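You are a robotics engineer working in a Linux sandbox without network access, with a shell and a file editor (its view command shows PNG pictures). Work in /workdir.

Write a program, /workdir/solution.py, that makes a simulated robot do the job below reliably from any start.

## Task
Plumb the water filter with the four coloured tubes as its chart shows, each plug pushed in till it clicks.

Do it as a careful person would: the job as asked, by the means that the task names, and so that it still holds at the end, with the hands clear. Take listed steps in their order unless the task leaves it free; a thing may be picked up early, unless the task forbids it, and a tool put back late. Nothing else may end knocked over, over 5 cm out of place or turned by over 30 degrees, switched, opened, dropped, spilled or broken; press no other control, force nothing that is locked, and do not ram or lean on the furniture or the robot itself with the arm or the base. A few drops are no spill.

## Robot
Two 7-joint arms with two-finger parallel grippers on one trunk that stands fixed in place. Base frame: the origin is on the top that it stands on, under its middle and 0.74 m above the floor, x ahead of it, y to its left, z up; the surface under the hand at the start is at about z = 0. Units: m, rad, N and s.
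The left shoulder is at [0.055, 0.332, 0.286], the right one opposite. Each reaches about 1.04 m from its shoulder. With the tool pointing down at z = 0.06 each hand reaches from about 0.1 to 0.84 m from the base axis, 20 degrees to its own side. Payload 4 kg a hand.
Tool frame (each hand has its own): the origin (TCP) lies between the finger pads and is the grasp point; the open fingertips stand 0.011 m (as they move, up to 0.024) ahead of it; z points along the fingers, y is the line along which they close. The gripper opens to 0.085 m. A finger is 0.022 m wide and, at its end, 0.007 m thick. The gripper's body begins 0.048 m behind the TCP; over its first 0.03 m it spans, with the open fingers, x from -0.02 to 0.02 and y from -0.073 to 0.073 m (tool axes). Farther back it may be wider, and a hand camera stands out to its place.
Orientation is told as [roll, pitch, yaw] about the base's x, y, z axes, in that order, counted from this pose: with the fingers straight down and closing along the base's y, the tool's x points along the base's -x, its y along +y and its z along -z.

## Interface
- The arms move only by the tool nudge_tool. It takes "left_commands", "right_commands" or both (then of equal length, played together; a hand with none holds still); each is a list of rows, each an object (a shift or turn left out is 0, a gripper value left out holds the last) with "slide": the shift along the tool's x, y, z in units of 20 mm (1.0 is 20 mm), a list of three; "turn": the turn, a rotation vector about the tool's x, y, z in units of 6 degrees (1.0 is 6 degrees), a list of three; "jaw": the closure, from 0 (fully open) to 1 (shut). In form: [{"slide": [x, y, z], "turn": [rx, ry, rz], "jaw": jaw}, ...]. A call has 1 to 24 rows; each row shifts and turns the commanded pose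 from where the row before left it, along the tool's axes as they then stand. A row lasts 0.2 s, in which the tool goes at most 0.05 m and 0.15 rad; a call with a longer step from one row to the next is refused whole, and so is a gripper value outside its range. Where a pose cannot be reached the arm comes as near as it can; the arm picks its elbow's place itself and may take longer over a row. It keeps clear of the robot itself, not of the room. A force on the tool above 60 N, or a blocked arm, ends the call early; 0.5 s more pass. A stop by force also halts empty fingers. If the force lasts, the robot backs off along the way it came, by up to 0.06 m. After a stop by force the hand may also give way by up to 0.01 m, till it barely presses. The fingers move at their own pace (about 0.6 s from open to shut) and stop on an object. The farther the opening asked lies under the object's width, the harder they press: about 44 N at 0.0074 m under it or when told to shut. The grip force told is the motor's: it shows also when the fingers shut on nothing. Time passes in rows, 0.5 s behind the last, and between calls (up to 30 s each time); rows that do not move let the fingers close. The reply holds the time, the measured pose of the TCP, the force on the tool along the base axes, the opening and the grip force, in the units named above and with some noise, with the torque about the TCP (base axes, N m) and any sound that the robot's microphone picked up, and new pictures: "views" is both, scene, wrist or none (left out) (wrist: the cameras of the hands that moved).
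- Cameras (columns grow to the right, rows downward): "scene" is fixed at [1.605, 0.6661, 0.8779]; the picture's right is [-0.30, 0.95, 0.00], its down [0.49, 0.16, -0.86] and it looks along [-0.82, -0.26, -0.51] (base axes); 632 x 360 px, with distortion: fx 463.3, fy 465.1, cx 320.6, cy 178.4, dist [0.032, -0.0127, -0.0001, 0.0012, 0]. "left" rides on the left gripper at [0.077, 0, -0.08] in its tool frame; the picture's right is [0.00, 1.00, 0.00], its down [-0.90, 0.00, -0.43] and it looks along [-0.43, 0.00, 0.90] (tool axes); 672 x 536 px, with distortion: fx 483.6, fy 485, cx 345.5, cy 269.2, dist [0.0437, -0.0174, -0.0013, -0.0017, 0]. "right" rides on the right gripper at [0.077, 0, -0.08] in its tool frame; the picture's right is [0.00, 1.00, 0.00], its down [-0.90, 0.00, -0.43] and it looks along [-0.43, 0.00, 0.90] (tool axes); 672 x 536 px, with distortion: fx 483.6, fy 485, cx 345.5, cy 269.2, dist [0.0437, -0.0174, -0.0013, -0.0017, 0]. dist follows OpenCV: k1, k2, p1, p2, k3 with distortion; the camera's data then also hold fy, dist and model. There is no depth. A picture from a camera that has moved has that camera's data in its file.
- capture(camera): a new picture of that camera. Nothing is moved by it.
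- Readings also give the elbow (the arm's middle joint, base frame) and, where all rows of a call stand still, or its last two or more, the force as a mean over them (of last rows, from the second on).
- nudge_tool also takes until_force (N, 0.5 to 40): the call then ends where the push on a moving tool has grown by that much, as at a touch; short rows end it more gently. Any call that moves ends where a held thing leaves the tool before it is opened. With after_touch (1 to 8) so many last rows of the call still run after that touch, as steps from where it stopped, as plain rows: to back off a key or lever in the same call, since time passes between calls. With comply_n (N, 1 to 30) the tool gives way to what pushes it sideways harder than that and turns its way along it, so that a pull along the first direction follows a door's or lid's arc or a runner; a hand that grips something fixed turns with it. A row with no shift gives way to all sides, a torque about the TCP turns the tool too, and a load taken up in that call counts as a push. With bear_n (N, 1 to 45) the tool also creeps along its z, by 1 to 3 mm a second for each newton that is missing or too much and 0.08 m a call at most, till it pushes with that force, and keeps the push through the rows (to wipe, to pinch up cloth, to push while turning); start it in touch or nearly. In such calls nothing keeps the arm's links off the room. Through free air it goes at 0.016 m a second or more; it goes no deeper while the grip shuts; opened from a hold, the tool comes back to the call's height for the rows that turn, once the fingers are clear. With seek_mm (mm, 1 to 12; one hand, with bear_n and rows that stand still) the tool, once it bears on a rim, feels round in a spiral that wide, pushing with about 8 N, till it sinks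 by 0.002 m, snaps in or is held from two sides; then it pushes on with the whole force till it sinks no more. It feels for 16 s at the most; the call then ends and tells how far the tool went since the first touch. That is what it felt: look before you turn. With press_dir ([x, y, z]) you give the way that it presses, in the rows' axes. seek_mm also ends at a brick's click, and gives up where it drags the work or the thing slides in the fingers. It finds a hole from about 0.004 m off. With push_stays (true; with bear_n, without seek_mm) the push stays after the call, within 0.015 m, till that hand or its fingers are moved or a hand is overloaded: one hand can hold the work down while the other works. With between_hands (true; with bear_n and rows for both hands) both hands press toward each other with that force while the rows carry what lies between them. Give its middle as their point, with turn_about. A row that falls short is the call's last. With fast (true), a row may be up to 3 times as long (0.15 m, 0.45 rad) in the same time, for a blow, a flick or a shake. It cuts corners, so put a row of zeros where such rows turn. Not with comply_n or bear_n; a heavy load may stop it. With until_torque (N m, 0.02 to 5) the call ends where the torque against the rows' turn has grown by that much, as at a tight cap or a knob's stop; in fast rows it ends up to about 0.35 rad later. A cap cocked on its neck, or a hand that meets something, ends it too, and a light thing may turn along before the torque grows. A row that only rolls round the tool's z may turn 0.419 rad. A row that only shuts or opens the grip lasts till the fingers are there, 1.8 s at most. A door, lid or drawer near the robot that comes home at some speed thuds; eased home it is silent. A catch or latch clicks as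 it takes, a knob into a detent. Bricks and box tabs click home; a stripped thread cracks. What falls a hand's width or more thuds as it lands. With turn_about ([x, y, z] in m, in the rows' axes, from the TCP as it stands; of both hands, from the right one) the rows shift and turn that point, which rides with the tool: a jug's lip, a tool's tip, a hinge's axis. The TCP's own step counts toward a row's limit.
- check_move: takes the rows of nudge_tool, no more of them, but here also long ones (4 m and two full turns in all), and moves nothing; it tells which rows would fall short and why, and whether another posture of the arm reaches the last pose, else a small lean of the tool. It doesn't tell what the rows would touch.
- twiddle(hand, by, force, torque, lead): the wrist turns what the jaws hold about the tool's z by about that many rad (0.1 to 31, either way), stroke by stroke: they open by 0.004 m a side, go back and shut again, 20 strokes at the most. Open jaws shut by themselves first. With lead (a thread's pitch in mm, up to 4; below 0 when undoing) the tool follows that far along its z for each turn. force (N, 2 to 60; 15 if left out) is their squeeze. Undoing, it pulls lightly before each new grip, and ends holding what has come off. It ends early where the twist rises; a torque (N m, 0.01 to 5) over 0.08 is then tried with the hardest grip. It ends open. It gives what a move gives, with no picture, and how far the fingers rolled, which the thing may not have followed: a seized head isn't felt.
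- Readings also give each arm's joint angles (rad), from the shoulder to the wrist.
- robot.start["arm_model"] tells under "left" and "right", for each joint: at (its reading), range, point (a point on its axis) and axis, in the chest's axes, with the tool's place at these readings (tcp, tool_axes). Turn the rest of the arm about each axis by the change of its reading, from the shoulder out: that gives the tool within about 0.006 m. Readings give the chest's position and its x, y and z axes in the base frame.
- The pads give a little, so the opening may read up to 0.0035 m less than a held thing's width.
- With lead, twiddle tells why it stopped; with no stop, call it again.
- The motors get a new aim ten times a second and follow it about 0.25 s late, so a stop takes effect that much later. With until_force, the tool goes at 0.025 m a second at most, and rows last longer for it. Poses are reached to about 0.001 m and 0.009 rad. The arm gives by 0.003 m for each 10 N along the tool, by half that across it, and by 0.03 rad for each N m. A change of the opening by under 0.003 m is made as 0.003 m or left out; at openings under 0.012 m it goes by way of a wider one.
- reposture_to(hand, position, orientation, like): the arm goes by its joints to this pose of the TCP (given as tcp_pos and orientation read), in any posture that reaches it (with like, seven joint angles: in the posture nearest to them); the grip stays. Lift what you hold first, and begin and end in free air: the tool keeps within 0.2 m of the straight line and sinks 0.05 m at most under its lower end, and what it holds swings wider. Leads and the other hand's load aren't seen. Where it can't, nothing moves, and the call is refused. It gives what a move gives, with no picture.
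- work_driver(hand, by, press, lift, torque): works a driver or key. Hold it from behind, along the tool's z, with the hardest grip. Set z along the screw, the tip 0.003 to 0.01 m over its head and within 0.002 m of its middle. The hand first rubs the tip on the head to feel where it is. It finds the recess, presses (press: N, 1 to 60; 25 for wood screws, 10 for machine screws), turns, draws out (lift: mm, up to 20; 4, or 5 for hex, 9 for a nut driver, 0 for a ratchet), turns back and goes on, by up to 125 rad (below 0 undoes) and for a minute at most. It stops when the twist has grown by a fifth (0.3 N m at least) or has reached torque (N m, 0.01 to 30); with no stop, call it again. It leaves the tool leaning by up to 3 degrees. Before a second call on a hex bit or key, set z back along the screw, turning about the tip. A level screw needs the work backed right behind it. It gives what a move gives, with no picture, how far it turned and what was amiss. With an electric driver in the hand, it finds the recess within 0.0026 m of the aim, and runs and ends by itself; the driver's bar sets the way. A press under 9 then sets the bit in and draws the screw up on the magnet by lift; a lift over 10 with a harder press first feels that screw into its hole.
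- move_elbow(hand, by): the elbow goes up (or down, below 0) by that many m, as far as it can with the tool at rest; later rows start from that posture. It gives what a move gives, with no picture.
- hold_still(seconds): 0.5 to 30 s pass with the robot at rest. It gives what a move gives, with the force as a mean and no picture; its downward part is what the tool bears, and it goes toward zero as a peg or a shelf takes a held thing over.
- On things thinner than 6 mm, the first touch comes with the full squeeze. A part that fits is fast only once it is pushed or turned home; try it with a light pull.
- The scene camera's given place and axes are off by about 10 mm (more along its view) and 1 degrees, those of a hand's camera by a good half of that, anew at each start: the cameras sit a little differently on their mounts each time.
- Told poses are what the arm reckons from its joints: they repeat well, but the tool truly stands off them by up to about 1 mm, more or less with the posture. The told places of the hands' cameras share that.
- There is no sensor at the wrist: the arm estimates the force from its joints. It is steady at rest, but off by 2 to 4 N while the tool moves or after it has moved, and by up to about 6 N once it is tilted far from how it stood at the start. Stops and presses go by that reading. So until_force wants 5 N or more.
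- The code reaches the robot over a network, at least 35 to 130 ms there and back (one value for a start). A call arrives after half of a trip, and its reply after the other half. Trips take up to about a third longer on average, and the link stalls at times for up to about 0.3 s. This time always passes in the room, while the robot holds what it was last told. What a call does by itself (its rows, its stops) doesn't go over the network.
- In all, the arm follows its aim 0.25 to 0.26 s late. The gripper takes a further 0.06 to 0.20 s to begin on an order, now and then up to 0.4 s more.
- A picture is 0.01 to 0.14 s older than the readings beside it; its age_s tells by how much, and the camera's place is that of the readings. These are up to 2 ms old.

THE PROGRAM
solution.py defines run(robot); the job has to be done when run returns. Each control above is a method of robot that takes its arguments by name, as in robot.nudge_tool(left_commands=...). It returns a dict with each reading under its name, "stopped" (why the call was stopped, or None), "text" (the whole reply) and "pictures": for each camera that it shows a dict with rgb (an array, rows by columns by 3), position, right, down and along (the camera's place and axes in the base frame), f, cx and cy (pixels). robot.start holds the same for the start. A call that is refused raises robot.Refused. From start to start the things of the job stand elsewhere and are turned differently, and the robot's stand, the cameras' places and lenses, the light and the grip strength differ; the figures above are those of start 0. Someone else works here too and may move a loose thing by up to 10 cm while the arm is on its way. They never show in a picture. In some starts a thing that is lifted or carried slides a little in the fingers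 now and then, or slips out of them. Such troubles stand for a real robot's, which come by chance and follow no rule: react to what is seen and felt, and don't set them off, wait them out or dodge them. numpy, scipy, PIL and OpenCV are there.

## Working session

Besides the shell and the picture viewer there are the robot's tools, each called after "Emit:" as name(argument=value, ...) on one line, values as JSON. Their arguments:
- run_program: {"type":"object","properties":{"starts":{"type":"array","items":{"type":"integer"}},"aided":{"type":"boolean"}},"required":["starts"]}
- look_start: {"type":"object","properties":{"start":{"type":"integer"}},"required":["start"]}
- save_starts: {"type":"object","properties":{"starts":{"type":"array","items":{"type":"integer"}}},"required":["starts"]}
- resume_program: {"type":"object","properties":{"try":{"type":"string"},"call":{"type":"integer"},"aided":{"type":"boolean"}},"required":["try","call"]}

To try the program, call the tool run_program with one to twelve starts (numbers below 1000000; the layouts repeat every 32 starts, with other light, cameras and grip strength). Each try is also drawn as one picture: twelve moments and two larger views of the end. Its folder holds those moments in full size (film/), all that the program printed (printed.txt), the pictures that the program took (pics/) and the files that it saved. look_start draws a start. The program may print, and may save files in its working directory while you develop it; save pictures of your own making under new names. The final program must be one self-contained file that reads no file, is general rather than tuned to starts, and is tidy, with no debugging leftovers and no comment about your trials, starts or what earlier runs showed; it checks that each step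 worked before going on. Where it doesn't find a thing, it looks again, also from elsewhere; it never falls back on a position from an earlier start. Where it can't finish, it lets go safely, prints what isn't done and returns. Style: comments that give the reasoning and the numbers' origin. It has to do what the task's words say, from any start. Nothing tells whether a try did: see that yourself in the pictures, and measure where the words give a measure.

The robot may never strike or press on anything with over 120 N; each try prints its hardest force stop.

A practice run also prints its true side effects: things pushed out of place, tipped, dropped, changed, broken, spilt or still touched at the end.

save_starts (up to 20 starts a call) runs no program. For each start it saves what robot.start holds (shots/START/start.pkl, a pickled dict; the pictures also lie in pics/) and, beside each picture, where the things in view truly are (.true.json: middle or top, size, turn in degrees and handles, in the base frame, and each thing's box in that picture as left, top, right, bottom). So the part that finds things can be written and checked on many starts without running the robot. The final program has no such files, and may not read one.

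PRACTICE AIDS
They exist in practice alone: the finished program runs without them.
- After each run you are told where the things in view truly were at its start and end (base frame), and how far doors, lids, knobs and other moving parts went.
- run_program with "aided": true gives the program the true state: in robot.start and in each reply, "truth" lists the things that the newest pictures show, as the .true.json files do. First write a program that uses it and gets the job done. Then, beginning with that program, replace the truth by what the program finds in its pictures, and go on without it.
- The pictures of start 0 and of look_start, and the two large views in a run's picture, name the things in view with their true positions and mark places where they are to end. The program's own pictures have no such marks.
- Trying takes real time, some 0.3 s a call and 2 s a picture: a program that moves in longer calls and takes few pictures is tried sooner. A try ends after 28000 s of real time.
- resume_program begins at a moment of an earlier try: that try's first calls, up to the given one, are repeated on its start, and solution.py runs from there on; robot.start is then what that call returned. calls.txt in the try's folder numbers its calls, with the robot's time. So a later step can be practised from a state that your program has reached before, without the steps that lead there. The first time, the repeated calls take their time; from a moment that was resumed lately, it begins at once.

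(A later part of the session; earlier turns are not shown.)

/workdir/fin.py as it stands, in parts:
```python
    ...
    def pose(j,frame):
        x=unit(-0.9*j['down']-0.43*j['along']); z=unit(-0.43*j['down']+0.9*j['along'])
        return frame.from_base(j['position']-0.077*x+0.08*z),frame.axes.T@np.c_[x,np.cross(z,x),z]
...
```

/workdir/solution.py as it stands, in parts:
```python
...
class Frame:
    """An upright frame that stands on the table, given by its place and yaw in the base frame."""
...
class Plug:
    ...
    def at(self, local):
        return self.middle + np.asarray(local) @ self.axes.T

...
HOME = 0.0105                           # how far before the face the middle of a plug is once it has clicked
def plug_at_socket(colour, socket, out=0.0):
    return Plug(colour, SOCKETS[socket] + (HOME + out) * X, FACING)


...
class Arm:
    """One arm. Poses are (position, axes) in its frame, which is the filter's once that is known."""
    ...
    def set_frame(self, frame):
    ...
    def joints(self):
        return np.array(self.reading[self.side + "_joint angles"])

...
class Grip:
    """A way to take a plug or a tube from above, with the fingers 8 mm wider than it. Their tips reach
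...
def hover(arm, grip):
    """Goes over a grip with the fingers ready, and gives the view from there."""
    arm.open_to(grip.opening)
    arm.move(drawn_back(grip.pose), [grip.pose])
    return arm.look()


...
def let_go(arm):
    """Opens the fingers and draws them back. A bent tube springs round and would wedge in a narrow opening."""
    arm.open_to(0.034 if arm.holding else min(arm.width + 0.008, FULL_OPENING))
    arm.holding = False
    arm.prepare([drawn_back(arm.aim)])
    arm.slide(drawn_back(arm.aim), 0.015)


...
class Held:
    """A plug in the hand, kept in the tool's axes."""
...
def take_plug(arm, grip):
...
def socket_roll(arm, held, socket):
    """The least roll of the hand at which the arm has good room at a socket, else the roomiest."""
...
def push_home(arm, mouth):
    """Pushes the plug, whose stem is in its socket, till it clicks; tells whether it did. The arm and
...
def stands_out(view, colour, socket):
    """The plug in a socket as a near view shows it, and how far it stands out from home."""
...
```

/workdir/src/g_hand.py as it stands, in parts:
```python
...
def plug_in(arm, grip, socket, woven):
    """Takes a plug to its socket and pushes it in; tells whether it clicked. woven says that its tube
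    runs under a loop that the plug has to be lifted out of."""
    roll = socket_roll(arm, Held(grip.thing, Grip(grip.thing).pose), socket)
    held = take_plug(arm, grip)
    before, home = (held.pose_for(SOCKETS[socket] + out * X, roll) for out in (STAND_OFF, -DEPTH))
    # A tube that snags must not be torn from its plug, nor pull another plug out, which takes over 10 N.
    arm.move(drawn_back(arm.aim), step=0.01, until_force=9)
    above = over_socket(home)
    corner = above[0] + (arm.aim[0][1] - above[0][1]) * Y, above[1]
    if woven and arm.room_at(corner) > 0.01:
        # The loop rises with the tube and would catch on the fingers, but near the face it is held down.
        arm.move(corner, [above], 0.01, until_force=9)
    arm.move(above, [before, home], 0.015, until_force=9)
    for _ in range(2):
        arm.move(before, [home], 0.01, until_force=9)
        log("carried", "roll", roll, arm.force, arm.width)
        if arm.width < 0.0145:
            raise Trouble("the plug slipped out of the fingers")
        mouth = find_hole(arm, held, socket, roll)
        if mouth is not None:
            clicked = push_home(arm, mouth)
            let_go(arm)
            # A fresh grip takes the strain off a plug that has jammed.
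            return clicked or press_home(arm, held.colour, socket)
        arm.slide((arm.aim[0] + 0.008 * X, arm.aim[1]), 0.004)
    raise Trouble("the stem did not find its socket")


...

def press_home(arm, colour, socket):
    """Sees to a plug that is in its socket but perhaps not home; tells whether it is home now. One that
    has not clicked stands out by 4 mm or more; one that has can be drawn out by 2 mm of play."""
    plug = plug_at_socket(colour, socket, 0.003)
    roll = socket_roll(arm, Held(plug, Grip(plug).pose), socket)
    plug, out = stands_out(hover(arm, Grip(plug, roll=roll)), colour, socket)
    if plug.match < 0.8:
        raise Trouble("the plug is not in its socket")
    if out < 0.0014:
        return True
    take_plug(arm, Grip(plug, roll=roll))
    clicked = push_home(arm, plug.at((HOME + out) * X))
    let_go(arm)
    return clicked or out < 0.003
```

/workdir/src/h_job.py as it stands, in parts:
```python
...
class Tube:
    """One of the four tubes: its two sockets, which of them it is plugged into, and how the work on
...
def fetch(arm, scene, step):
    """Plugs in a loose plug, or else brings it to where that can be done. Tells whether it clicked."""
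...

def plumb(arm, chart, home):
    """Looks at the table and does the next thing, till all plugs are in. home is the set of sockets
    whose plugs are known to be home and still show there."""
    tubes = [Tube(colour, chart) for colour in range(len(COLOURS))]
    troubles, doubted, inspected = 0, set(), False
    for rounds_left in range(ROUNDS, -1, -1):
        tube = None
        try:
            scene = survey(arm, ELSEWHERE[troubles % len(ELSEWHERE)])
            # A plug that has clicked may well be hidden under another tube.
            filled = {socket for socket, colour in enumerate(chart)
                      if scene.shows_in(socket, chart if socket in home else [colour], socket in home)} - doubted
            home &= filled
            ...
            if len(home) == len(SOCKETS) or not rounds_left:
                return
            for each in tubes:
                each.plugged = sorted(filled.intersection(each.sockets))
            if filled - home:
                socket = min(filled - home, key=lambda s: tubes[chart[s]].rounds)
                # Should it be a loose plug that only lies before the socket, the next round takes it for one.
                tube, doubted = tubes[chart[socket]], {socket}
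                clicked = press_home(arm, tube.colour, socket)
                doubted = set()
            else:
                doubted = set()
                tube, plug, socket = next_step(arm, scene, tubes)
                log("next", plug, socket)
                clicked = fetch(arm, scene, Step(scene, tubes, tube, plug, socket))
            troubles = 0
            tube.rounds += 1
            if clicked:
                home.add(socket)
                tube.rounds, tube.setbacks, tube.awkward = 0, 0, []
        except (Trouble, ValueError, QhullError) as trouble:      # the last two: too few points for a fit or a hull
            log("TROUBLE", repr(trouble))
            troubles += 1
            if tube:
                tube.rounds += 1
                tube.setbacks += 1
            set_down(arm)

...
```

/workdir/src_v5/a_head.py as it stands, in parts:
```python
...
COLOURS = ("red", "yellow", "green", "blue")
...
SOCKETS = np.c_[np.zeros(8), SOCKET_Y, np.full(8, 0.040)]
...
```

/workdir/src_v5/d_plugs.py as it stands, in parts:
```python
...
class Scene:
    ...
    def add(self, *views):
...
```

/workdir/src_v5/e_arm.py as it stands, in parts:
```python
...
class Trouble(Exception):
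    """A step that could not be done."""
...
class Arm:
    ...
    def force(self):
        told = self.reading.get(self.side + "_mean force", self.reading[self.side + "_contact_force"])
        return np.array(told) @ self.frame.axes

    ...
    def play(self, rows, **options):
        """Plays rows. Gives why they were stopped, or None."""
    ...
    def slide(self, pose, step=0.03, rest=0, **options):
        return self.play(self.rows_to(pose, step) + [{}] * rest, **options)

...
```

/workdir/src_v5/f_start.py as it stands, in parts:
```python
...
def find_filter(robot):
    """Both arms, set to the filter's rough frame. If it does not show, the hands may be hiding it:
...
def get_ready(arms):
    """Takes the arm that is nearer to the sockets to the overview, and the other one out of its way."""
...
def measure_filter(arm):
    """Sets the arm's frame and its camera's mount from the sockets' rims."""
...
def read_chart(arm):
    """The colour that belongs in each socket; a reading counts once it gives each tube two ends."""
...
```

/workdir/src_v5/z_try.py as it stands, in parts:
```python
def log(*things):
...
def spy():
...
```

```bash
cd /workdir && sed -n 714,738p runs/056_start345/log.txt | sed -E 's/ q \[[^]]*\] room [-0-9.]*//; s/\] \[[^]]*\] F/] F/; s/ off \[[^]]*\]//' | cut -c1-150; echo; for f in runs/0[2-5]*/log.txt; do awk -v f=$f '/^push \[\]/{p=$0; n=NR} /^(seated|push|===)/ && p!="" && NR>n {print substr(f,6,14), p, "->", substr($0,1,22), $NF; p=""}' $f; done | cut -c1-120 | tail -25; grep -h "^push" runs/0[2-5]*/log.txt | cut -c1-8 | sort | uniq -c
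```

```text
   . 486 t841 rows10until_force p [66.7, -213.7, 92.0] F [-1.0, 1.4, 0.2] w 0.0165 
   . 487 t844 rows4until_force p [55.9, -212.3, 56.4] F [-0.6, 1.1, 2.6] w 0.0159 
carried roll -7 [-0.56, 1.13, 2.6] 0.0159
   . 488 LOOK
before <r 44.4 -214.2 40.0 yaw 0.0 pitch 0.1 m0.00> seen <r 41.7 -216.1 40.7 yaw 0.9 pitch 2.3 m0.83> shift [0.0, 0.0, 0.0]
   . 489 t845 rows3until_force p [47.5, -211.5, 55.9] F [2.1, -0.4, 1.4] w 0.0159 
   . 490 t846 rows6until_force p [45.2, -211.5, 56.0] F [2.5, -0.6, 0.6] w 0.0159 STOP stopped in row 4 (right hand): the force on the tool changed by
touch depth -2.8 [2.84, -0.04, -0.58] [2.47, -0.64, 0.6]
   . 491 t857 rows2bear_n,seek_mm,press_dir,turn_about p [33.4, -211.8, 58.6] F [8.9, 1.5, 0.3] w 0.0157 STOP stopped in row 2 (right hand): it sank a
SEEK depth 8.8 [-8.82, 0.06, 1.54]
   . 492 t858 rows2 p [33.4, -211.9, 58.6] F [10.0, 2.2, 2.3] w 0.0157 
   . 493 t859 rows2 p [32.8, -211.9, 58.2] F [18.3, 3.4, 2.3] w 0.0157 
   . 494 t860 rows1 p [31.9, -211.8, 58.3] F [23.6, 3.9, 2.2] w 0.0157 
   . 495 t861 rows1 p [31.7, -211.7, 57.0] F [24.8, 3.0, 10.5] w 0.0157 
   . 496 t862 rows2 p [32.0, -211.6, 56.0] F [23.8, 3.1, 16.6] w 0.0157 
   . 497 t863 rows2 p [29.2, -211.8, 57.8] F [18.6, 5.3, -1.5] w 0.0157 
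   . 498 t864 rows2 p [27.1, -211.4, 59.5] F [21.3, 9.1, -11.6] w 0.0159 
push [] ahead 15.3 [21.3, 9.09, -11.6]
   . 499 t865 rows3 p [27.1, -211.2, 59.3] F [1.5, 2.3, -0.2] w 0.0159 
   . 500 t866 rows1 p [27.1, -211.2, 59.6] F [0.3, 0.5, -0.6] w 0.0335 
   . 501 t868 rows3 p [35.1, -206.5, 98.2] F [2.5, -0.5, -0.2] w 0.0335 
   . 502 t869 rows1 p [35.1, -206.5, 97.9] F [2.4, -0.4, -0.0] w 0.0235 
   . 503 t870 rows2 p [34.8, -208.1, 93.7] F [0.1, 0.2, 1.6] w 0.0235 
   . 504 LOOK
seated <r 11.7 -214.7 40.3 yaw 0.4 pitch 0.5 m0.96> [-0.12, 0.13, 0.24]

020_start16/lo push [] ahead 25.8 [22.22, -3.46, -0.8] -> seated <g 9.8 94.1 40. -0.01]
020_start25/lo push [] ahead 27.8 [17.12, -3.07, -7.2] -> seated <r 13.0 -26.0 4 0.04]
023_start151/l push [] ahead 25.2 [22.54, 4.39, -17.9] -> seated <r 15.9 -26.8 3 -0.26]
025_start119/l push [] ahead 16.0 [26.23, 1.35, -10.0] -> seated <y 11.0 -146.2  -0.16]
025_start119/l push [] ahead 20.7 [25.95, 5.59, -5.3] -> seated <y 11.0 25.5 39 -0.11]
028_start110/l push [] ahead 16.2 [21.87, -4.23, -3.4] -> === t 747.6 filled {0, home
028_start115/l push [] ahead 27.0 [24.92, 8.55, -12.7] -> seated <b 14.3 145.8 3 -0.22]
028_start139/l push [] ahead 25.5 [24.62, 9.31, -8.8] -> seated <b 12.7 214.7 3 -0.1]
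028_start139/l push [] ahead 20.9 [24.54, 3.02, -9.5] -> seated <g 15.1 -94.5 3 -0.17]
028_start139/l push [] ahead 15.3 [23.76, 3.09, -7.9] -> === t 718.0 filled {0, 7}
028_start139/l push [] ahead 14.5 [24.75, 3.23, -7.1] -> === t 755.3 filled {0, 7}
028_start139/l push [] ahead 15.0 [23.69, 3.02, -7.0] -> === t 792.3 filled {0, 7}
028_start139/l push [] ahead 13.3 [24.4, 3.58, -8.7] -> === t 829.0 filled {0, 7}
028_start139/l push [] ahead 13.6 [23.34, 2.38, -7.6] -> === t 865.4 filled {0, 7}
028_start139/l push [] ahead 14.9 [24.75, 1.96, -6.8] -> === t 901.0 filled {0, 7}
028_start139/l push [] ahead 13.6 [23.97, 2.88, -9.0] -> === t 938.9 filled {0, 7}
028_start139/l push [] ahead 13.9 [25.04, 3.65, -8.4] -> === t 974.7 filled {0, 7}
028_start139/l push [] ahead 14.2 [24.11, 1.75, -8.9] -> === t 1010.8 filled {0 7}
034_start152/l push [] ahead 32.8 [26.8, 9.96, -7.3] -> === t 983.4 filled {0, 6}
051_start117/l push [] ahead 19.7 [22.63, -1.95, -3.2] -> === t 734.4 filled {0, home
051_start158/l push [] ahead 22.5 [22.77, 5.95, -11.6] -> seated <b 12.7 145.5 3 -0.37]
051_start282/l push [] ahead 10.8 [24.32, 2.12, -6.6] -> === t 789.5 filled {0, home
056_start345/l push [] ahead 30.2 [19.87, 0.33, -9.4] -> seated <b 13.9 146.1 3 -0.18]
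056_start345/l push [] ahead 15.3 [21.3, 9.09, -11.6] -> seated <r 11.7 -214.7  0.24]
    867 push ['h
     25 push [] 
```

```bash
cd /workdir && for r in 020_start16 020_start25 025_start119 028_start139 051_start158 051_start117 051_start282 028_start110; do echo "-- $r snaps: $(grep -c 'heard: snap' runs/$r/log.txt)"; grep -E "^(push|seated)|heard|TROUBLE" runs/$r/log.txt | grep -v -E "^ +\..*heard: snap *$" | grep -B1 -A2 -m2 "^push \[\]" | sed -E 's/ yaw.*m[01]\.[0-9]*>//; s/ p \[.*heard/ heard/' | cut -c1-64 | tr '\n' '|' | cut -c1-420; echo; done; cat runs/0*/log.txt | grep -o "heard.*" | grep -v "^heard: snap'" | sed 's/STOP.*//' | sort | uniq -c | sort -rn | head
```

```text
-- 020_start16 snaps: 14
push ['heard: snap'] ahead 12.0 [10.61, 0.32, 1.7]|push [] ahead 25.8 [22.22, -3.46, -0.8]|seated <g 9.8 94.1 40.1 [-0.72, 0.01, -0.01]|   . 134 t214 rows17until_force heard: thud STOP stopped in row |

-- 020_start25 snaps: 16
push ['heard: snap'] ahead 12.0 [11.23, 4.34, -2.4]|push [] ahead 27.8 [17.12, -3.07, -7.2]|seated <r 13.0 -26.0 40.1 [-0.09, -0.04, 0.04]|push ['heard: snap'] ahead 8.0 [11.96, -4.85, 2.9]|

-- 025_start119 snaps: 0
seated <y 13.5 -145.8 39.9 [-0.24, 0.06, -0.06]|push [] ahead 16.0 [26.23, 1.35, -10.0]|seated <y 11.0 -146.2 39.8 [-0.33, -0.15, -0.16]|seated <y 13.1 25.7 40.0 [-0.04, -0.06, 0.05]|push [] ahead 20.7 [25.95, 5.59, -5.3]|seated <y 11.0 25.5 39.9 [-0.16, -0.12, -0.11]|seated <r 11.0 -214.8 40.1 [-0.24, -0.23, 0.02]|

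-- 028_start139 snaps: 16
push [] ahead 25.5 [24.62, 9.31, -8.8]|seated <b 12.7 214.7 39.9 [0.05, -0.13, -0.1]|push ['heard: snap'] ahead 21.9 [18.53, 0.97, 3.0]|--|push ['heard: snap'] ahead 20.0 [13.86, 3.52, 0.4]|push [] ahead 20.9 [24.54, 3.02, -9.5]|seated <g 15.1 -94.5 39.9 [-0.41, -0.15, -0.17]|push [] ahead 15.3 [23.76, 3.09, -7.9]|

-- 051_start158 snaps: 16
push ['heard: snap'] ahead 29.7 [17.61, -1.05, -0.8]|push [] ahead 22.5 [22.77, 5.95, -11.6]|seated <b 12.7 145.5 39.7 [-0.45, -0.0, -0.37]|push ['heard: snap'] ahead 18.8 [21.0, 0.36, 2.0]|

-- 051_start117 snaps: 16
seated <y 12.0 26.5 40.7 [-0.09, 0.54, 0.72]|push [] ahead 19.7 [22.63, -1.95, -3.2]|

-- 051_start282 snaps: 16
seated <y 12.1 -145.0 40.3 [0.11, 0.66, 0.28]|push [] ahead 10.8 [24.32, 2.12, -6.6]|

-- 028_start110 snaps: 16
seated <y 12.8 26.0 40.0 [0.41, 0.63, -0.03]|push [] ahead 16.2 [21.87, -4.23, -3.4]|

    928 heard: snap 
      8 heard: thud 
```

```bash
cd /workdir && grep "^CAL" runs/056_start345/log.txt | tail -1; tail -2 runs/056_start345/calls.txt; cat probe.py | head -20
cat > mkprobe.sh <<'E'
#!/bin/bash
# mkprobe.sh RUN BODYFILE
cd /workdir; cal=$(grep "^CAL" runs/$1/log.txt | tail -1 | cut -d' ' -f2-10 | tr ' ' ',')
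./build.sh z_try.py
cat >> solution.py <<F


def run(robot):
    spy()
    cal = np.array([$cal])
    arm = Arm(robot, "right" if cal[1] < 0 else "left")
    arm.mount = cal[3:]
    arm.set_frame(Frame(*cal[:3]))
    arm.wrist_middle = arm.joints[6]
    probe(arm)
F
cat $2 >> solution.py
E
chmod +x mkprobe.sh
cat > p_push.py <<'E'


def look_out(arm, colour, socket):
    plug = plug_at_socket(colour, socket, 0.003)
    roll = socket_roll(arm, Held(plug, Grip(plug).pose), socket)
    plug, out = stands_out(hover(arm, Grip(plug, roll=roll)), colour, socket)
    print("out %.2f" % (1000 * out))
    return plug, out, roll


def probe(arm):
    colour, socket = 0, 0
    plug, out, roll = look_out(arm, colour, socket)
    take_plug(arm, Grip(plug, roll=roll))
    print("clicked", push_home(arm, plug.at((HOME + out) * X)))
    let_go(arm)
    look_out(arm, colour, socket)
E
./mkprobe.sh 056_start345 p_push.py
```

```text
CAL 0.54077 -0.44829 3.9283 0.0065 0.00616 -0.0123 0.00762 0.00265 -0.00219 0.101
517 888.7 s nudge_tool
518 888.8 s capture
def run(robot):
    print(robot.start["text"][:1500])
```

Emit:
resume_program(try="056_start345", call=517)

```text
start 345: the program ran to its end; ended at 905 s after 14 calls; force stops 0; side effects: none; picture: runs/057_start345/film.png
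truly, at the start (base frame, m): red tube middle [0.436, -0.609, 0.006]; red tube plug middle [0.503, -0.529, 0.01], turned 153.0 degrees; red tube plug middle [0.535, -0.561, 0.008], turned 104.0 degrees; yellow tube middle [0.272, -0.442, 0.004]; yellow tube plug middle [0.318, -0.333, 0.008], turned -42.0 degrees; yellow tube plug middle [0.377, -0.385, 0.008], turned -43.0 degrees; green tube middle [0.544, -0.689, 0.004]; green tube plug middle [0.641, -0.618, 0.008], turned -73.0 degrees; green tube plug middle [0.664, -0.695, 0.008], turned -73.0 degrees; blue tube middle [0.366, -0.497, 0.004]; blue tube plug middle [0.446, -0.404, 0.008], turned -58.0 degrees; blue tube plug middle [0.48, -0.476, 0.008], turned -59.0 degrees
truly, at the end (base frame, m): red tube middle [0.377, -0.445, 0.032]; red tube plug middle [0.518, -0.437, 0.04], turned 134.0 degrees; red tube plug middle [0.385, -0.304, 0.04], turned 135.0 degrees; yellow tube middle [0.42, -0.488, 0.022]; yellow tube plug middle [0.434, -0.353, 0.04], turned -45.0 degrees; yellow tube plug middle [0.555, -0.474, 0.04], turned -46.0 degrees; green tube middle [0.463, -0.53, 0.025]; green tube plug middle [0.471, -0.39, 0.04], turned -44.0 degrees; green tube plug middle [0.603, -0.522, 0.04], turned -45.0 degrees; blue tube middle [0.587, -0.663, 0.023]; blue tube plug middle [0.639, -0.56, 0.04], turned -45.0 degrees; blue tube plug middle [0.689, -0.608, 0.04], turned -45.0 degrees
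out 1.28
clicked True
out 0.11
```

```bash
cd /workdir && sed -n '1,/^def probe/p' p_push.py > p_pull.py && cat >> p_pull.py <<'E'
    for colour, socket in ((0, 0), (1, 1), (3, 7)):
        plug, out, roll = look_out(arm, colour, socket)
        take_plug(arm, Grip(plug, roll=roll))
        (position, axes), f0 = arm.pose, arm.force[0]
        axes = arm.aim[1]
        trail = []
        for back in np.arange(0.0015, 0.0121, 0.0015):
            arm.slide((position + back * X, axes), 0.004)
            trail.append("%.1f:%.1f/%.1fN" % (1000 * back, 1000 * (arm.pose[0][0] - position[0]), arm.force[0] - f0))
            if arm.force[0] - f0 < -9 or arm.pose[0][0] - position[0] > 0.007:
                break
        print(socket, "f0 %.1f" % f0, *trail, arm.heard)
        arm.slide(arm.pose, 0.005)
        let_go(arm)
        look_out(arm, colour, socket)
E
./mkprobe.sh 056_start345 p_pull.py
```

```text
(no output)
```

Emit:
resume_program(try="056_start345", call=517)

```text
start 345: the program ran to its end; ended at 939 s after 47 calls; force stops 0; side effects: none; picture: runs/058_start345/film.png
truly, at the start (base frame, m): red tube middle [0.436, -0.609, 0.006]; red tube plug middle [0.503, -0.529, 0.01], turned 153.0 degrees; red tube plug middle [0.535, -0.561, 0.008], turned 104.0 degrees; yellow tube middle [0.272, -0.442, 0.004]; yellow tube plug middle [0.318, -0.333, 0.008], turned -42.0 degrees; yellow tube plug middle [0.377, -0.385, 0.008], turned -43.0 degrees; green tube middle [0.544, -0.689, 0.004]; green tube plug middle [0.641, -0.618, 0.008], turned -73.0 degrees; green tube plug middle [0.664, -0.695, 0.008], turned -73.0 degrees; blue tube middle [0.366, -0.497, 0.004]; blue tube plug middle [0.446, -0.404, 0.008], turned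 -58.0 degrees; blue tube plug middle [0.48, -0.476, 0.008], turned -59.0 degrees
truly, at the end (base frame, m): red tube middle [0.377, -0.447, 0.032]; red tube plug middle [0.384, -0.305, 0.04], turned 135.0 degrees; yellow tube middle [0.42, -0.488, 0.022]; yellow tube plug middle [0.434, -0.353, 0.04], turned -44.0 degrees; green tube middle [0.463, -0.53, 0.025]; green tube plug middle [0.603, -0.522, 0.04], turned -45.0 degrees; blue tube middle [0.586, -0.663, 0.023]; blue tube plug middle [0.639, -0.56, 0.04], turned -45.0 degrees; blue tube plug middle [0.689, -0.608, 0.04], turned -46.0 degrees; chrome dome cover middle [0.776, -0.79, 0.016], turned -45.0 degrees; worn cartridge middle [0.853, -0.755, 0.039], turned -45.0 degrees; faucet leaflet middle [1.079, -0.741, 0.133], turned -45.0 degrees
out 1.46
0 f0 1.1 1.5:0.1/-6.1N 3.0:0.1/-7.9N 4.5:0.2/-11.4N []
out 2.27
out 0.51
1 f0 2.3 1.5:0.0/-3.6N 3.0:0.0/-7.0N 4.5:0.1/-9.7N []
out 0.75
out -0.09
7 f0 2.8 1.5:0.1/-2.5N 3.0:0.1/-5.5N 4.5:0.1/-6.9N 6.0:0.1/-8.1N 7.5:0.2/-10.7N []
out -0.34
```

```bash
cd /workdir && python3 - <<'E'
import glob,re,collections
c=collections.Counter(); 
for f in sorted(glob.glob('runs/0*/log.txt')):
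    d=f[:-8]
    try: pr=open(d+'/printed.txt').read()
    except: continue
    if 'All eight' not in pr: continue
    L=open(f).read().splitlines()
    if not any(l.startswith('=== ') and 'filled set()' in l for l in L[:200]): continue
    n=[l for l in L if l.startswith('   .') and 'heard: snap' in l]
    push=[l for l in L if l.startswith("push ['h")]
    c[len(n),len(push)]+=1
    if (len(n),len(push))!=(8,8): print(d,len(n),len(push))
print(c)
E
grep -B9 -A9 -m1 "^push \[\]" runs/020_start16/log.txt | sed -E 's/ q \[[^]]*\] room [-0-9.]*//; s/\] \[[^]]*\] F/] F/; s/ off \[[^]]*\]//' | cut -c1-110
python3 - <<'E'
import glob,re,numpy as np
# out as measured in near views straight after a push without a click, and what the next push did
for f in sorted(glob.glob('/workdir/runs/0*/log.txt')):
    L=[l for l in open(f) if l.startswith(('push','seated','==='))]
    for i,l in enumerate(L[:-2]):
        if l.startswith('push []') and L[i+1].startswith('seated'):
            m=re.match(r'seated <\w (\S+).*\[(\S+),',L[i+1]); print(f[14:26],'out %.1f'%(float(m[1])-float(m[2])-10.5),L[i+2][:14].strip(),end=' | ')
E
```

```text
runs/056_start345 7 7
Counter({(8, 8): 99, (7, 7): 1})
   . 88 t141 rows2 p [26.3, 94.6, 57.0] F [7.9, -1.9, 4.3] w 0.0161 
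   . 89 t142 rows2 p [25.3, 95.1, 57.3] F [10.8, -4.0, 5.1] w 0.0161 
   . 90 t143 rows2 p [24.2, 94.9, 57.3] F [15.4, -3.8, 5.9] w 0.0161 
   . 91 t144 rows2 p [21.4, 94.9, 57.5] F [16.6, -3.1, 5.1] w 0.0161 
   . 92 t145 rows2 p [21.4, 94.9, 57.5] F [22.8, -5.9, 6.6] w 0.0161 
   . 93 t146 rows1 p [21.6, 94.9, 57.0] F [26.5, -5.7, 13.3] w 0.0161 
   . 94 t147 rows2 p [22.4, 94.9, 56.2] F [24.2, -10.2, 16.5] w 0.0161 
   . 95 t148 rows2 p [21.4, 94.9, 57.1] F [19.8, -5.6, 6.0] w 0.0161 
   . 96 t149 rows2 p [20.4, 94.9, 58.2] F [22.2, -3.5, -0.8] w 0.0156 
push [] ahead 25.8 [22.22, -3.46, -0.8]
   . 97 t150 rows4 p [20.7, 95.0, 58.0] F [-1.6, 0.7, -0.4] w 0.0156 
   . 98 t151 rows1 p [22.8, 94.9, 57.7] F [-0.4, 0.2, -0.3] w 0.0343 
   . 99 t152 rows3 p [38.5, 95.0, 94.9] F [1.3, -0.2, -1.2] w 0.0343 
   . 100 t153 rows1 p [34.7, 95.4, 94.5] F [1.1, 0.4, -0.1] w 0.0343 
   . 101 t154 rows1 p [34.9, 95.5, 95.3] F [1.5, 0.6, -0.4] w 0.0235 
   . 102 t155 rows1 p [35.7, 94.7, 94.4] F [1.4, 1.0, 0.4] w 0.0235 
   . 103 LOOK
seated <g 9.8 94.1 40.1 yaw -0.1 pitch 0.7 m0.89> [-0.72, 0.01, -0.01]
   . 104 t157 rows7 p [149.2, 129.5, 230.2] F [-0.6, -0.1, 0.2] w 0.0235 
020_start16/ out 0.0 === t 178.1 fi | 020_start25/ out 2.6 push ['heard: | 023_start151 out 5.2 push ['heard: | 025_start119 out 0.8 seated <y 13.1 | 025_start119 out 0.7 seated <r 11.0 | 028_start115 out 3.4 push ['heard: | 028_start139 out 2.1 push ['heard: | 028_start139 out 5.0 push [] ahead | 051_start158 out 2.6 push ['heard: | 056_start345 out 3.2 push ['heard: | 056_start345 out 1.3 seated <r 12.2 | 
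```

```bash
cd /workdir && python3 - <<'E'
def sub(p,a,b):
    s=open(p).read(); assert s.count(a)==1,(p,a,s.count(a)); open(p,'w').write(s.replace(a,b))
p='src/g_hand.py'; s=open(p).read()
s=s[:s.index('def press_home(')]+'''def look_at_socket(arm, colour, socket):
    """Goes over a plug that is in its socket. Gives the grip on it and how far it stands out."""
    plug = plug_at_socket(colour, socket, 0.003)
    roll = socket_roll(arm, Held(plug, Grip(plug).pose), socket)
    plug, out = stands_out(hover(arm, Grip(plug, roll=roll)), colour, socket)
    if plug.match < 0.8:
        raise Trouble("the plug is not in its socket")
    return Grip(plug, roll=roll), out


def press_home(arm, grip, out):
    """Pushes on a plug that stands out of its socket by so much; tells whether it clicked."""
    take_plug(arm, grip)
    clicked = push_home(arm, grip.thing.at((HOME + out) * X))
    let_go(arm)
    return clicked
'''
open(p,'w').write(s)
sub(p,'return clicked or press_home(arm, held.colour, socket)','return clicked or press_home(arm, *look_at_socket(arm, held.colour, socket))')
p='src/h_job.py'
sub(p,'''def plumb(arm, chart, home):
    """Looks at the table and does the next thing, till all plugs are in. home is the set of sockets
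    whose plugs are known to be home and still show there."""
    tubes = [Tube(colour, chart) for colour in range(len(COLOURS))]
''','''def seems_fast(out, clicked, presses):
    """Whether a plug that stands out by so much needs no further push. The latch takes within the last
    millimetre, and friction holds a plug short of it against a light pull, so only the click is proof.
    After the click a plug has 1.4 mm of play or more. A click may also go unheard: the more pushes
    have brought none, the more is put down to play."""
    return out < 0.0014 * clicked + 0.0003 * presses


def plumb(arm, chart, home, clicked):
    """Looks at the table and does the next thing, till all plugs are in. It keeps two sets of sockets:
    those whose plugs are home and still show there, and those that have been heard to click."""
    tubes = [Tube(colour, chart) for colour in range(len(COLOURS))]
    presses = [0] * len(SOCKETS)
''')
sub(p,'''                clicked = press_home(arm, tube.colour, socket)
                doubted = set()
''','''                grip, out = look_at_socket(arm, tube.colour, socket)
                if seems_fast(out, socket in clicked, presses[socket]):
                    home.add(socket)
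                presses[socket] += 1
                click = socket not in home and press_home(arm, grip, out)
                doubted = set()
''')
sub(p,'''                clicked = fetch(arm,''','''                click = fetch(arm,''')
sub(p,'''            if clicked:
                home.add(socket)
''','''            if click:
                home.add(socket)
                clicked.add(socket)
            if socket in home:
''')
s=open(p).read()
s=s[:s.index('def run(robot):')]+'''def run(robot):
    chart, home, clicked = None, set(), set()

    def all_but(sockets):
        return ", ".join(f"{COLOURS[colour]} in socket {n + 1} from the left"
                         for n, colour in enumerate(chart) if n not in sockets)

    try:
        arm = get_ready(find_filter(robot))
        measure_filter(arm)
        chart = read_chart(arm)
        plumb(arm, chart, home, clicked)
    except Trouble as trouble:
        print("Gave up:", trouble)
    if chart is None:
        print("Not done: no tube is plugged in.")
    elif all_but(home):
        print("Not done:", all_but(home))
    elif all_but(clicked):
        print("All plugs are pushed in, but no click was heard from", all_but(clicked))
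    else:
        print("All eight plugs have clicked and are home.")
'''
open(p,'w').write(s)
E
sed -n '/^def plumb/,/^def run/p' src/h_job.py | grep -v 'log('
cat > p_end.py <<'E'


def probe(arm):
    arm.wrist_middle = arm.joints[6]
    home, clicked = set(range(1, 8)), set(range(1, 8))
    plumb(arm, [0, 1, 2, 0, 1, 2, 3, 3], home, clicked)
    print(home, clicked)
    # as if two clicks had gone unheard
    home, clicked = set(range(8)) - {3, 6}, set(range(8)) - {3, 6}
    plumb(arm, [0, 1, 2, 0, 1, 2, 3, 3], home, clicked)
    print(home, clicked, arm.reading["clock"])
E
./mkprobe.sh 056_start345 p_end.py
```

```text
def plumb(arm, chart, home, clicked):
    """Looks at the table and does the next thing, till all plugs are in. It keeps two sets of sockets:
    those whose plugs are home and still show there, and those that have been heard to click."""
    tubes = [Tube(colour, chart) for colour in range(len(COLOURS))]
    presses = [0] * len(SOCKETS)
    troubles, doubted, inspected = 0, set(), False
    for rounds_left in range(ROUNDS, -1, -1):
        tube = None
        try:
            scene = survey(arm, ELSEWHERE[troubles % len(ELSEWHERE)])
            # A plug that has clicked may well be hidden under another tube.
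            filled = {socket for socket, colour in enumerate(chart)
                      if scene.shows_in(socket, chart if socket in home else [colour], socket in home)} - doubted
            home &= filled
            if len(home) == len(SOCKETS) and not inspected:
                home -= drawn_out(scene, chart)
                inspected = True
            if len(home) == len(SOCKETS) or not rounds_left:
                return
            for each in tubes:
                each.plugged = sorted(filled.intersection(each.sockets))
            if filled - home:
                socket = min(filled - home, key=lambda s: tubes[chart[s]].rounds)
                # Should it be a loose plug that only lies before the socket, the next round takes it for one.
                tube, doubted = tubes[chart[socket]], {socket}
                grip, out = look_at_socket(arm, tube.colour, socket)
                if seems_fast(out, socket in clicked, presses[socket]):
                    home.add(socket)
                presses[socket] += 1
                click = socket not in home and press_home(arm, grip, out)
                doubted = set()
            else:
                doubted = set()
                tube, plug, socket = next_step(arm, scene, tubes)
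                click = fetch(arm, scene, Step(scene, tubes, tube, plug, socket))
            troubles = 0
            tube.rounds += 1
            if click:
                home.add(socket)
                clicked.add(socket)
            if socket in home:
                tube.rounds, tube.setbacks, tube.awkward = 0, 0, []
        except (Trouble, ValueError, QhullError) as trouble:      # the last two: too few points for a fit or a hull
            troubles += 1
            if tube:
                tube.rounds += 1
                tube.setbacks += 1
            set_down(arm)


def run(robot):
```

Emit:
resume_program(try="056_start345", call=517)

```text
start 345: the program ran to its end; ended at 1090 s after 147 calls; force stops 0; side effects: none; picture: runs/059_start345/film.png
truly, at the start (base frame, m): red tube middle [0.436, -0.609, 0.006]; red tube plug middle [0.503, -0.529, 0.01], turned 153.0 degrees; red tube plug middle [0.535, -0.561, 0.008], turned 104.0 degrees; yellow tube middle [0.272, -0.442, 0.004]; yellow tube plug middle [0.318, -0.333, 0.008], turned -42.0 degrees; yellow tube plug middle [0.377, -0.385, 0.008], turned -43.0 degrees; green tube middle [0.544, -0.689, 0.004]; green tube plug middle [0.641, -0.618, 0.008], turned -73.0 degrees; green tube plug middle [0.664, -0.695, 0.008], turned -73.0 degrees; blue tube middle [0.366, -0.497, 0.004]; blue tube plug middle [0.446, -0.404, 0.008], turned -58.0 degrees; blue tube plug middle [0.48, -0.476, 0.008], turned -59.0 degrees
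truly, at the end (base frame, m): red tube middle [0.377, -0.445, 0.033]; red tube plug middle [0.518, -0.437, 0.04], turned 134.0 degrees; red tube plug middle [0.385, -0.304, 0.04], turned 136.0 degrees; yellow tube middle [0.42, -0.488, 0.022]; yellow tube plug middle [0.434, -0.353, 0.04], turned -45.0 degrees; yellow tube plug middle [0.555, -0.474, 0.04], turned -46.0 degrees; green tube middle [0.463, -0.53, 0.024]; green tube plug middle [0.471, -0.39, 0.04], turned -44.0 degrees; green tube plug middle [0.603, -0.522, 0.04], turned -45.0 degrees; blue tube middle [0.587, -0.663, 0.023]; blue tube plug middle [0.64, -0.56, 0.04], turned -45.0 degrees; blue tube plug middle [0.689, -0.608, 0.04], turned -45.0 degrees
{0, 1, 2, 3, 4, 5, 6, 7} {0, 1, 2, 3, 4, 5, 6, 7}
{0, 1, 2, 3, 4, 5, 6, 7} {0, 1, 2, 4, 5, 7} 1089.4
```

```bash
cd /workdir && ls && cat final.sh && ./final.sh && wc solution.py && awk 'length>120' solution.py | head && python3 -c "import solution" && echo ok
```

```text
ba0.pkl
ba0.py
ba0_old.pkl
ba1.py
brief.sh
build.sh
cases.pkl
data.py
dev.py
e1.py
ends.py
fake.py
fin.py
final.sh
final_038.py
final_044.py
final_052.py
free.pkl
hand.pkl
kin.py
l0.txt
l1.txt
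lib0.py
loc0.pkl
loc1.pkl
m1.py
m2.py
m3.py
mkexp.py
mkprobe.sh
mont.py
p_end.py
p_pull.py
p_push.py
pics
probe.py
rl.py
rough.pkl
rounds.py
runs
sheet.py
shots
solution.py
src
src_v1
src_v2
src_v3
src_v4
src_v5
start0
t36.py
t_253.py
t_a3.py
t_anch.py
t_arm.py
t_arm2.py
t_b.py
t_blend.py
t_blk.py
t_blk2.py
t_cases.py
t_col.py
t_dec.py
t_edge.py
t_f.py
t_fin.py
t_flip.py
t_free.py
t_free_pl.py
t_go.py
t_h.py
t_hand.py
t_jump.py
t_l.py
t_len.py
t_loc.py
t_mask.py
t_ol.py
t_one.py
t_open.py
t_open2.py
t_opt.py
t_out.py
t_pin.py
t_plug.py
t_post.py
t_push.py
t_r.py
t_r2.py
t_reg.py
t_scene.py
t_seq.py
t_sheet.py
t_shelf.py
t_st.py
t_stuck.py
t_swing.py
t_sym.py
t_top.py
t_und.py
t_w.py
trueframes.pkl
v
#!/bin/bash
cd /workdir; cat src/[a-y]_*.py | grep -vE '^\s*log\(' | sed 's/QhullError) as trouble:/QhullError):/' > solution.py
 1732 11666 89076 solution.py
ok
```

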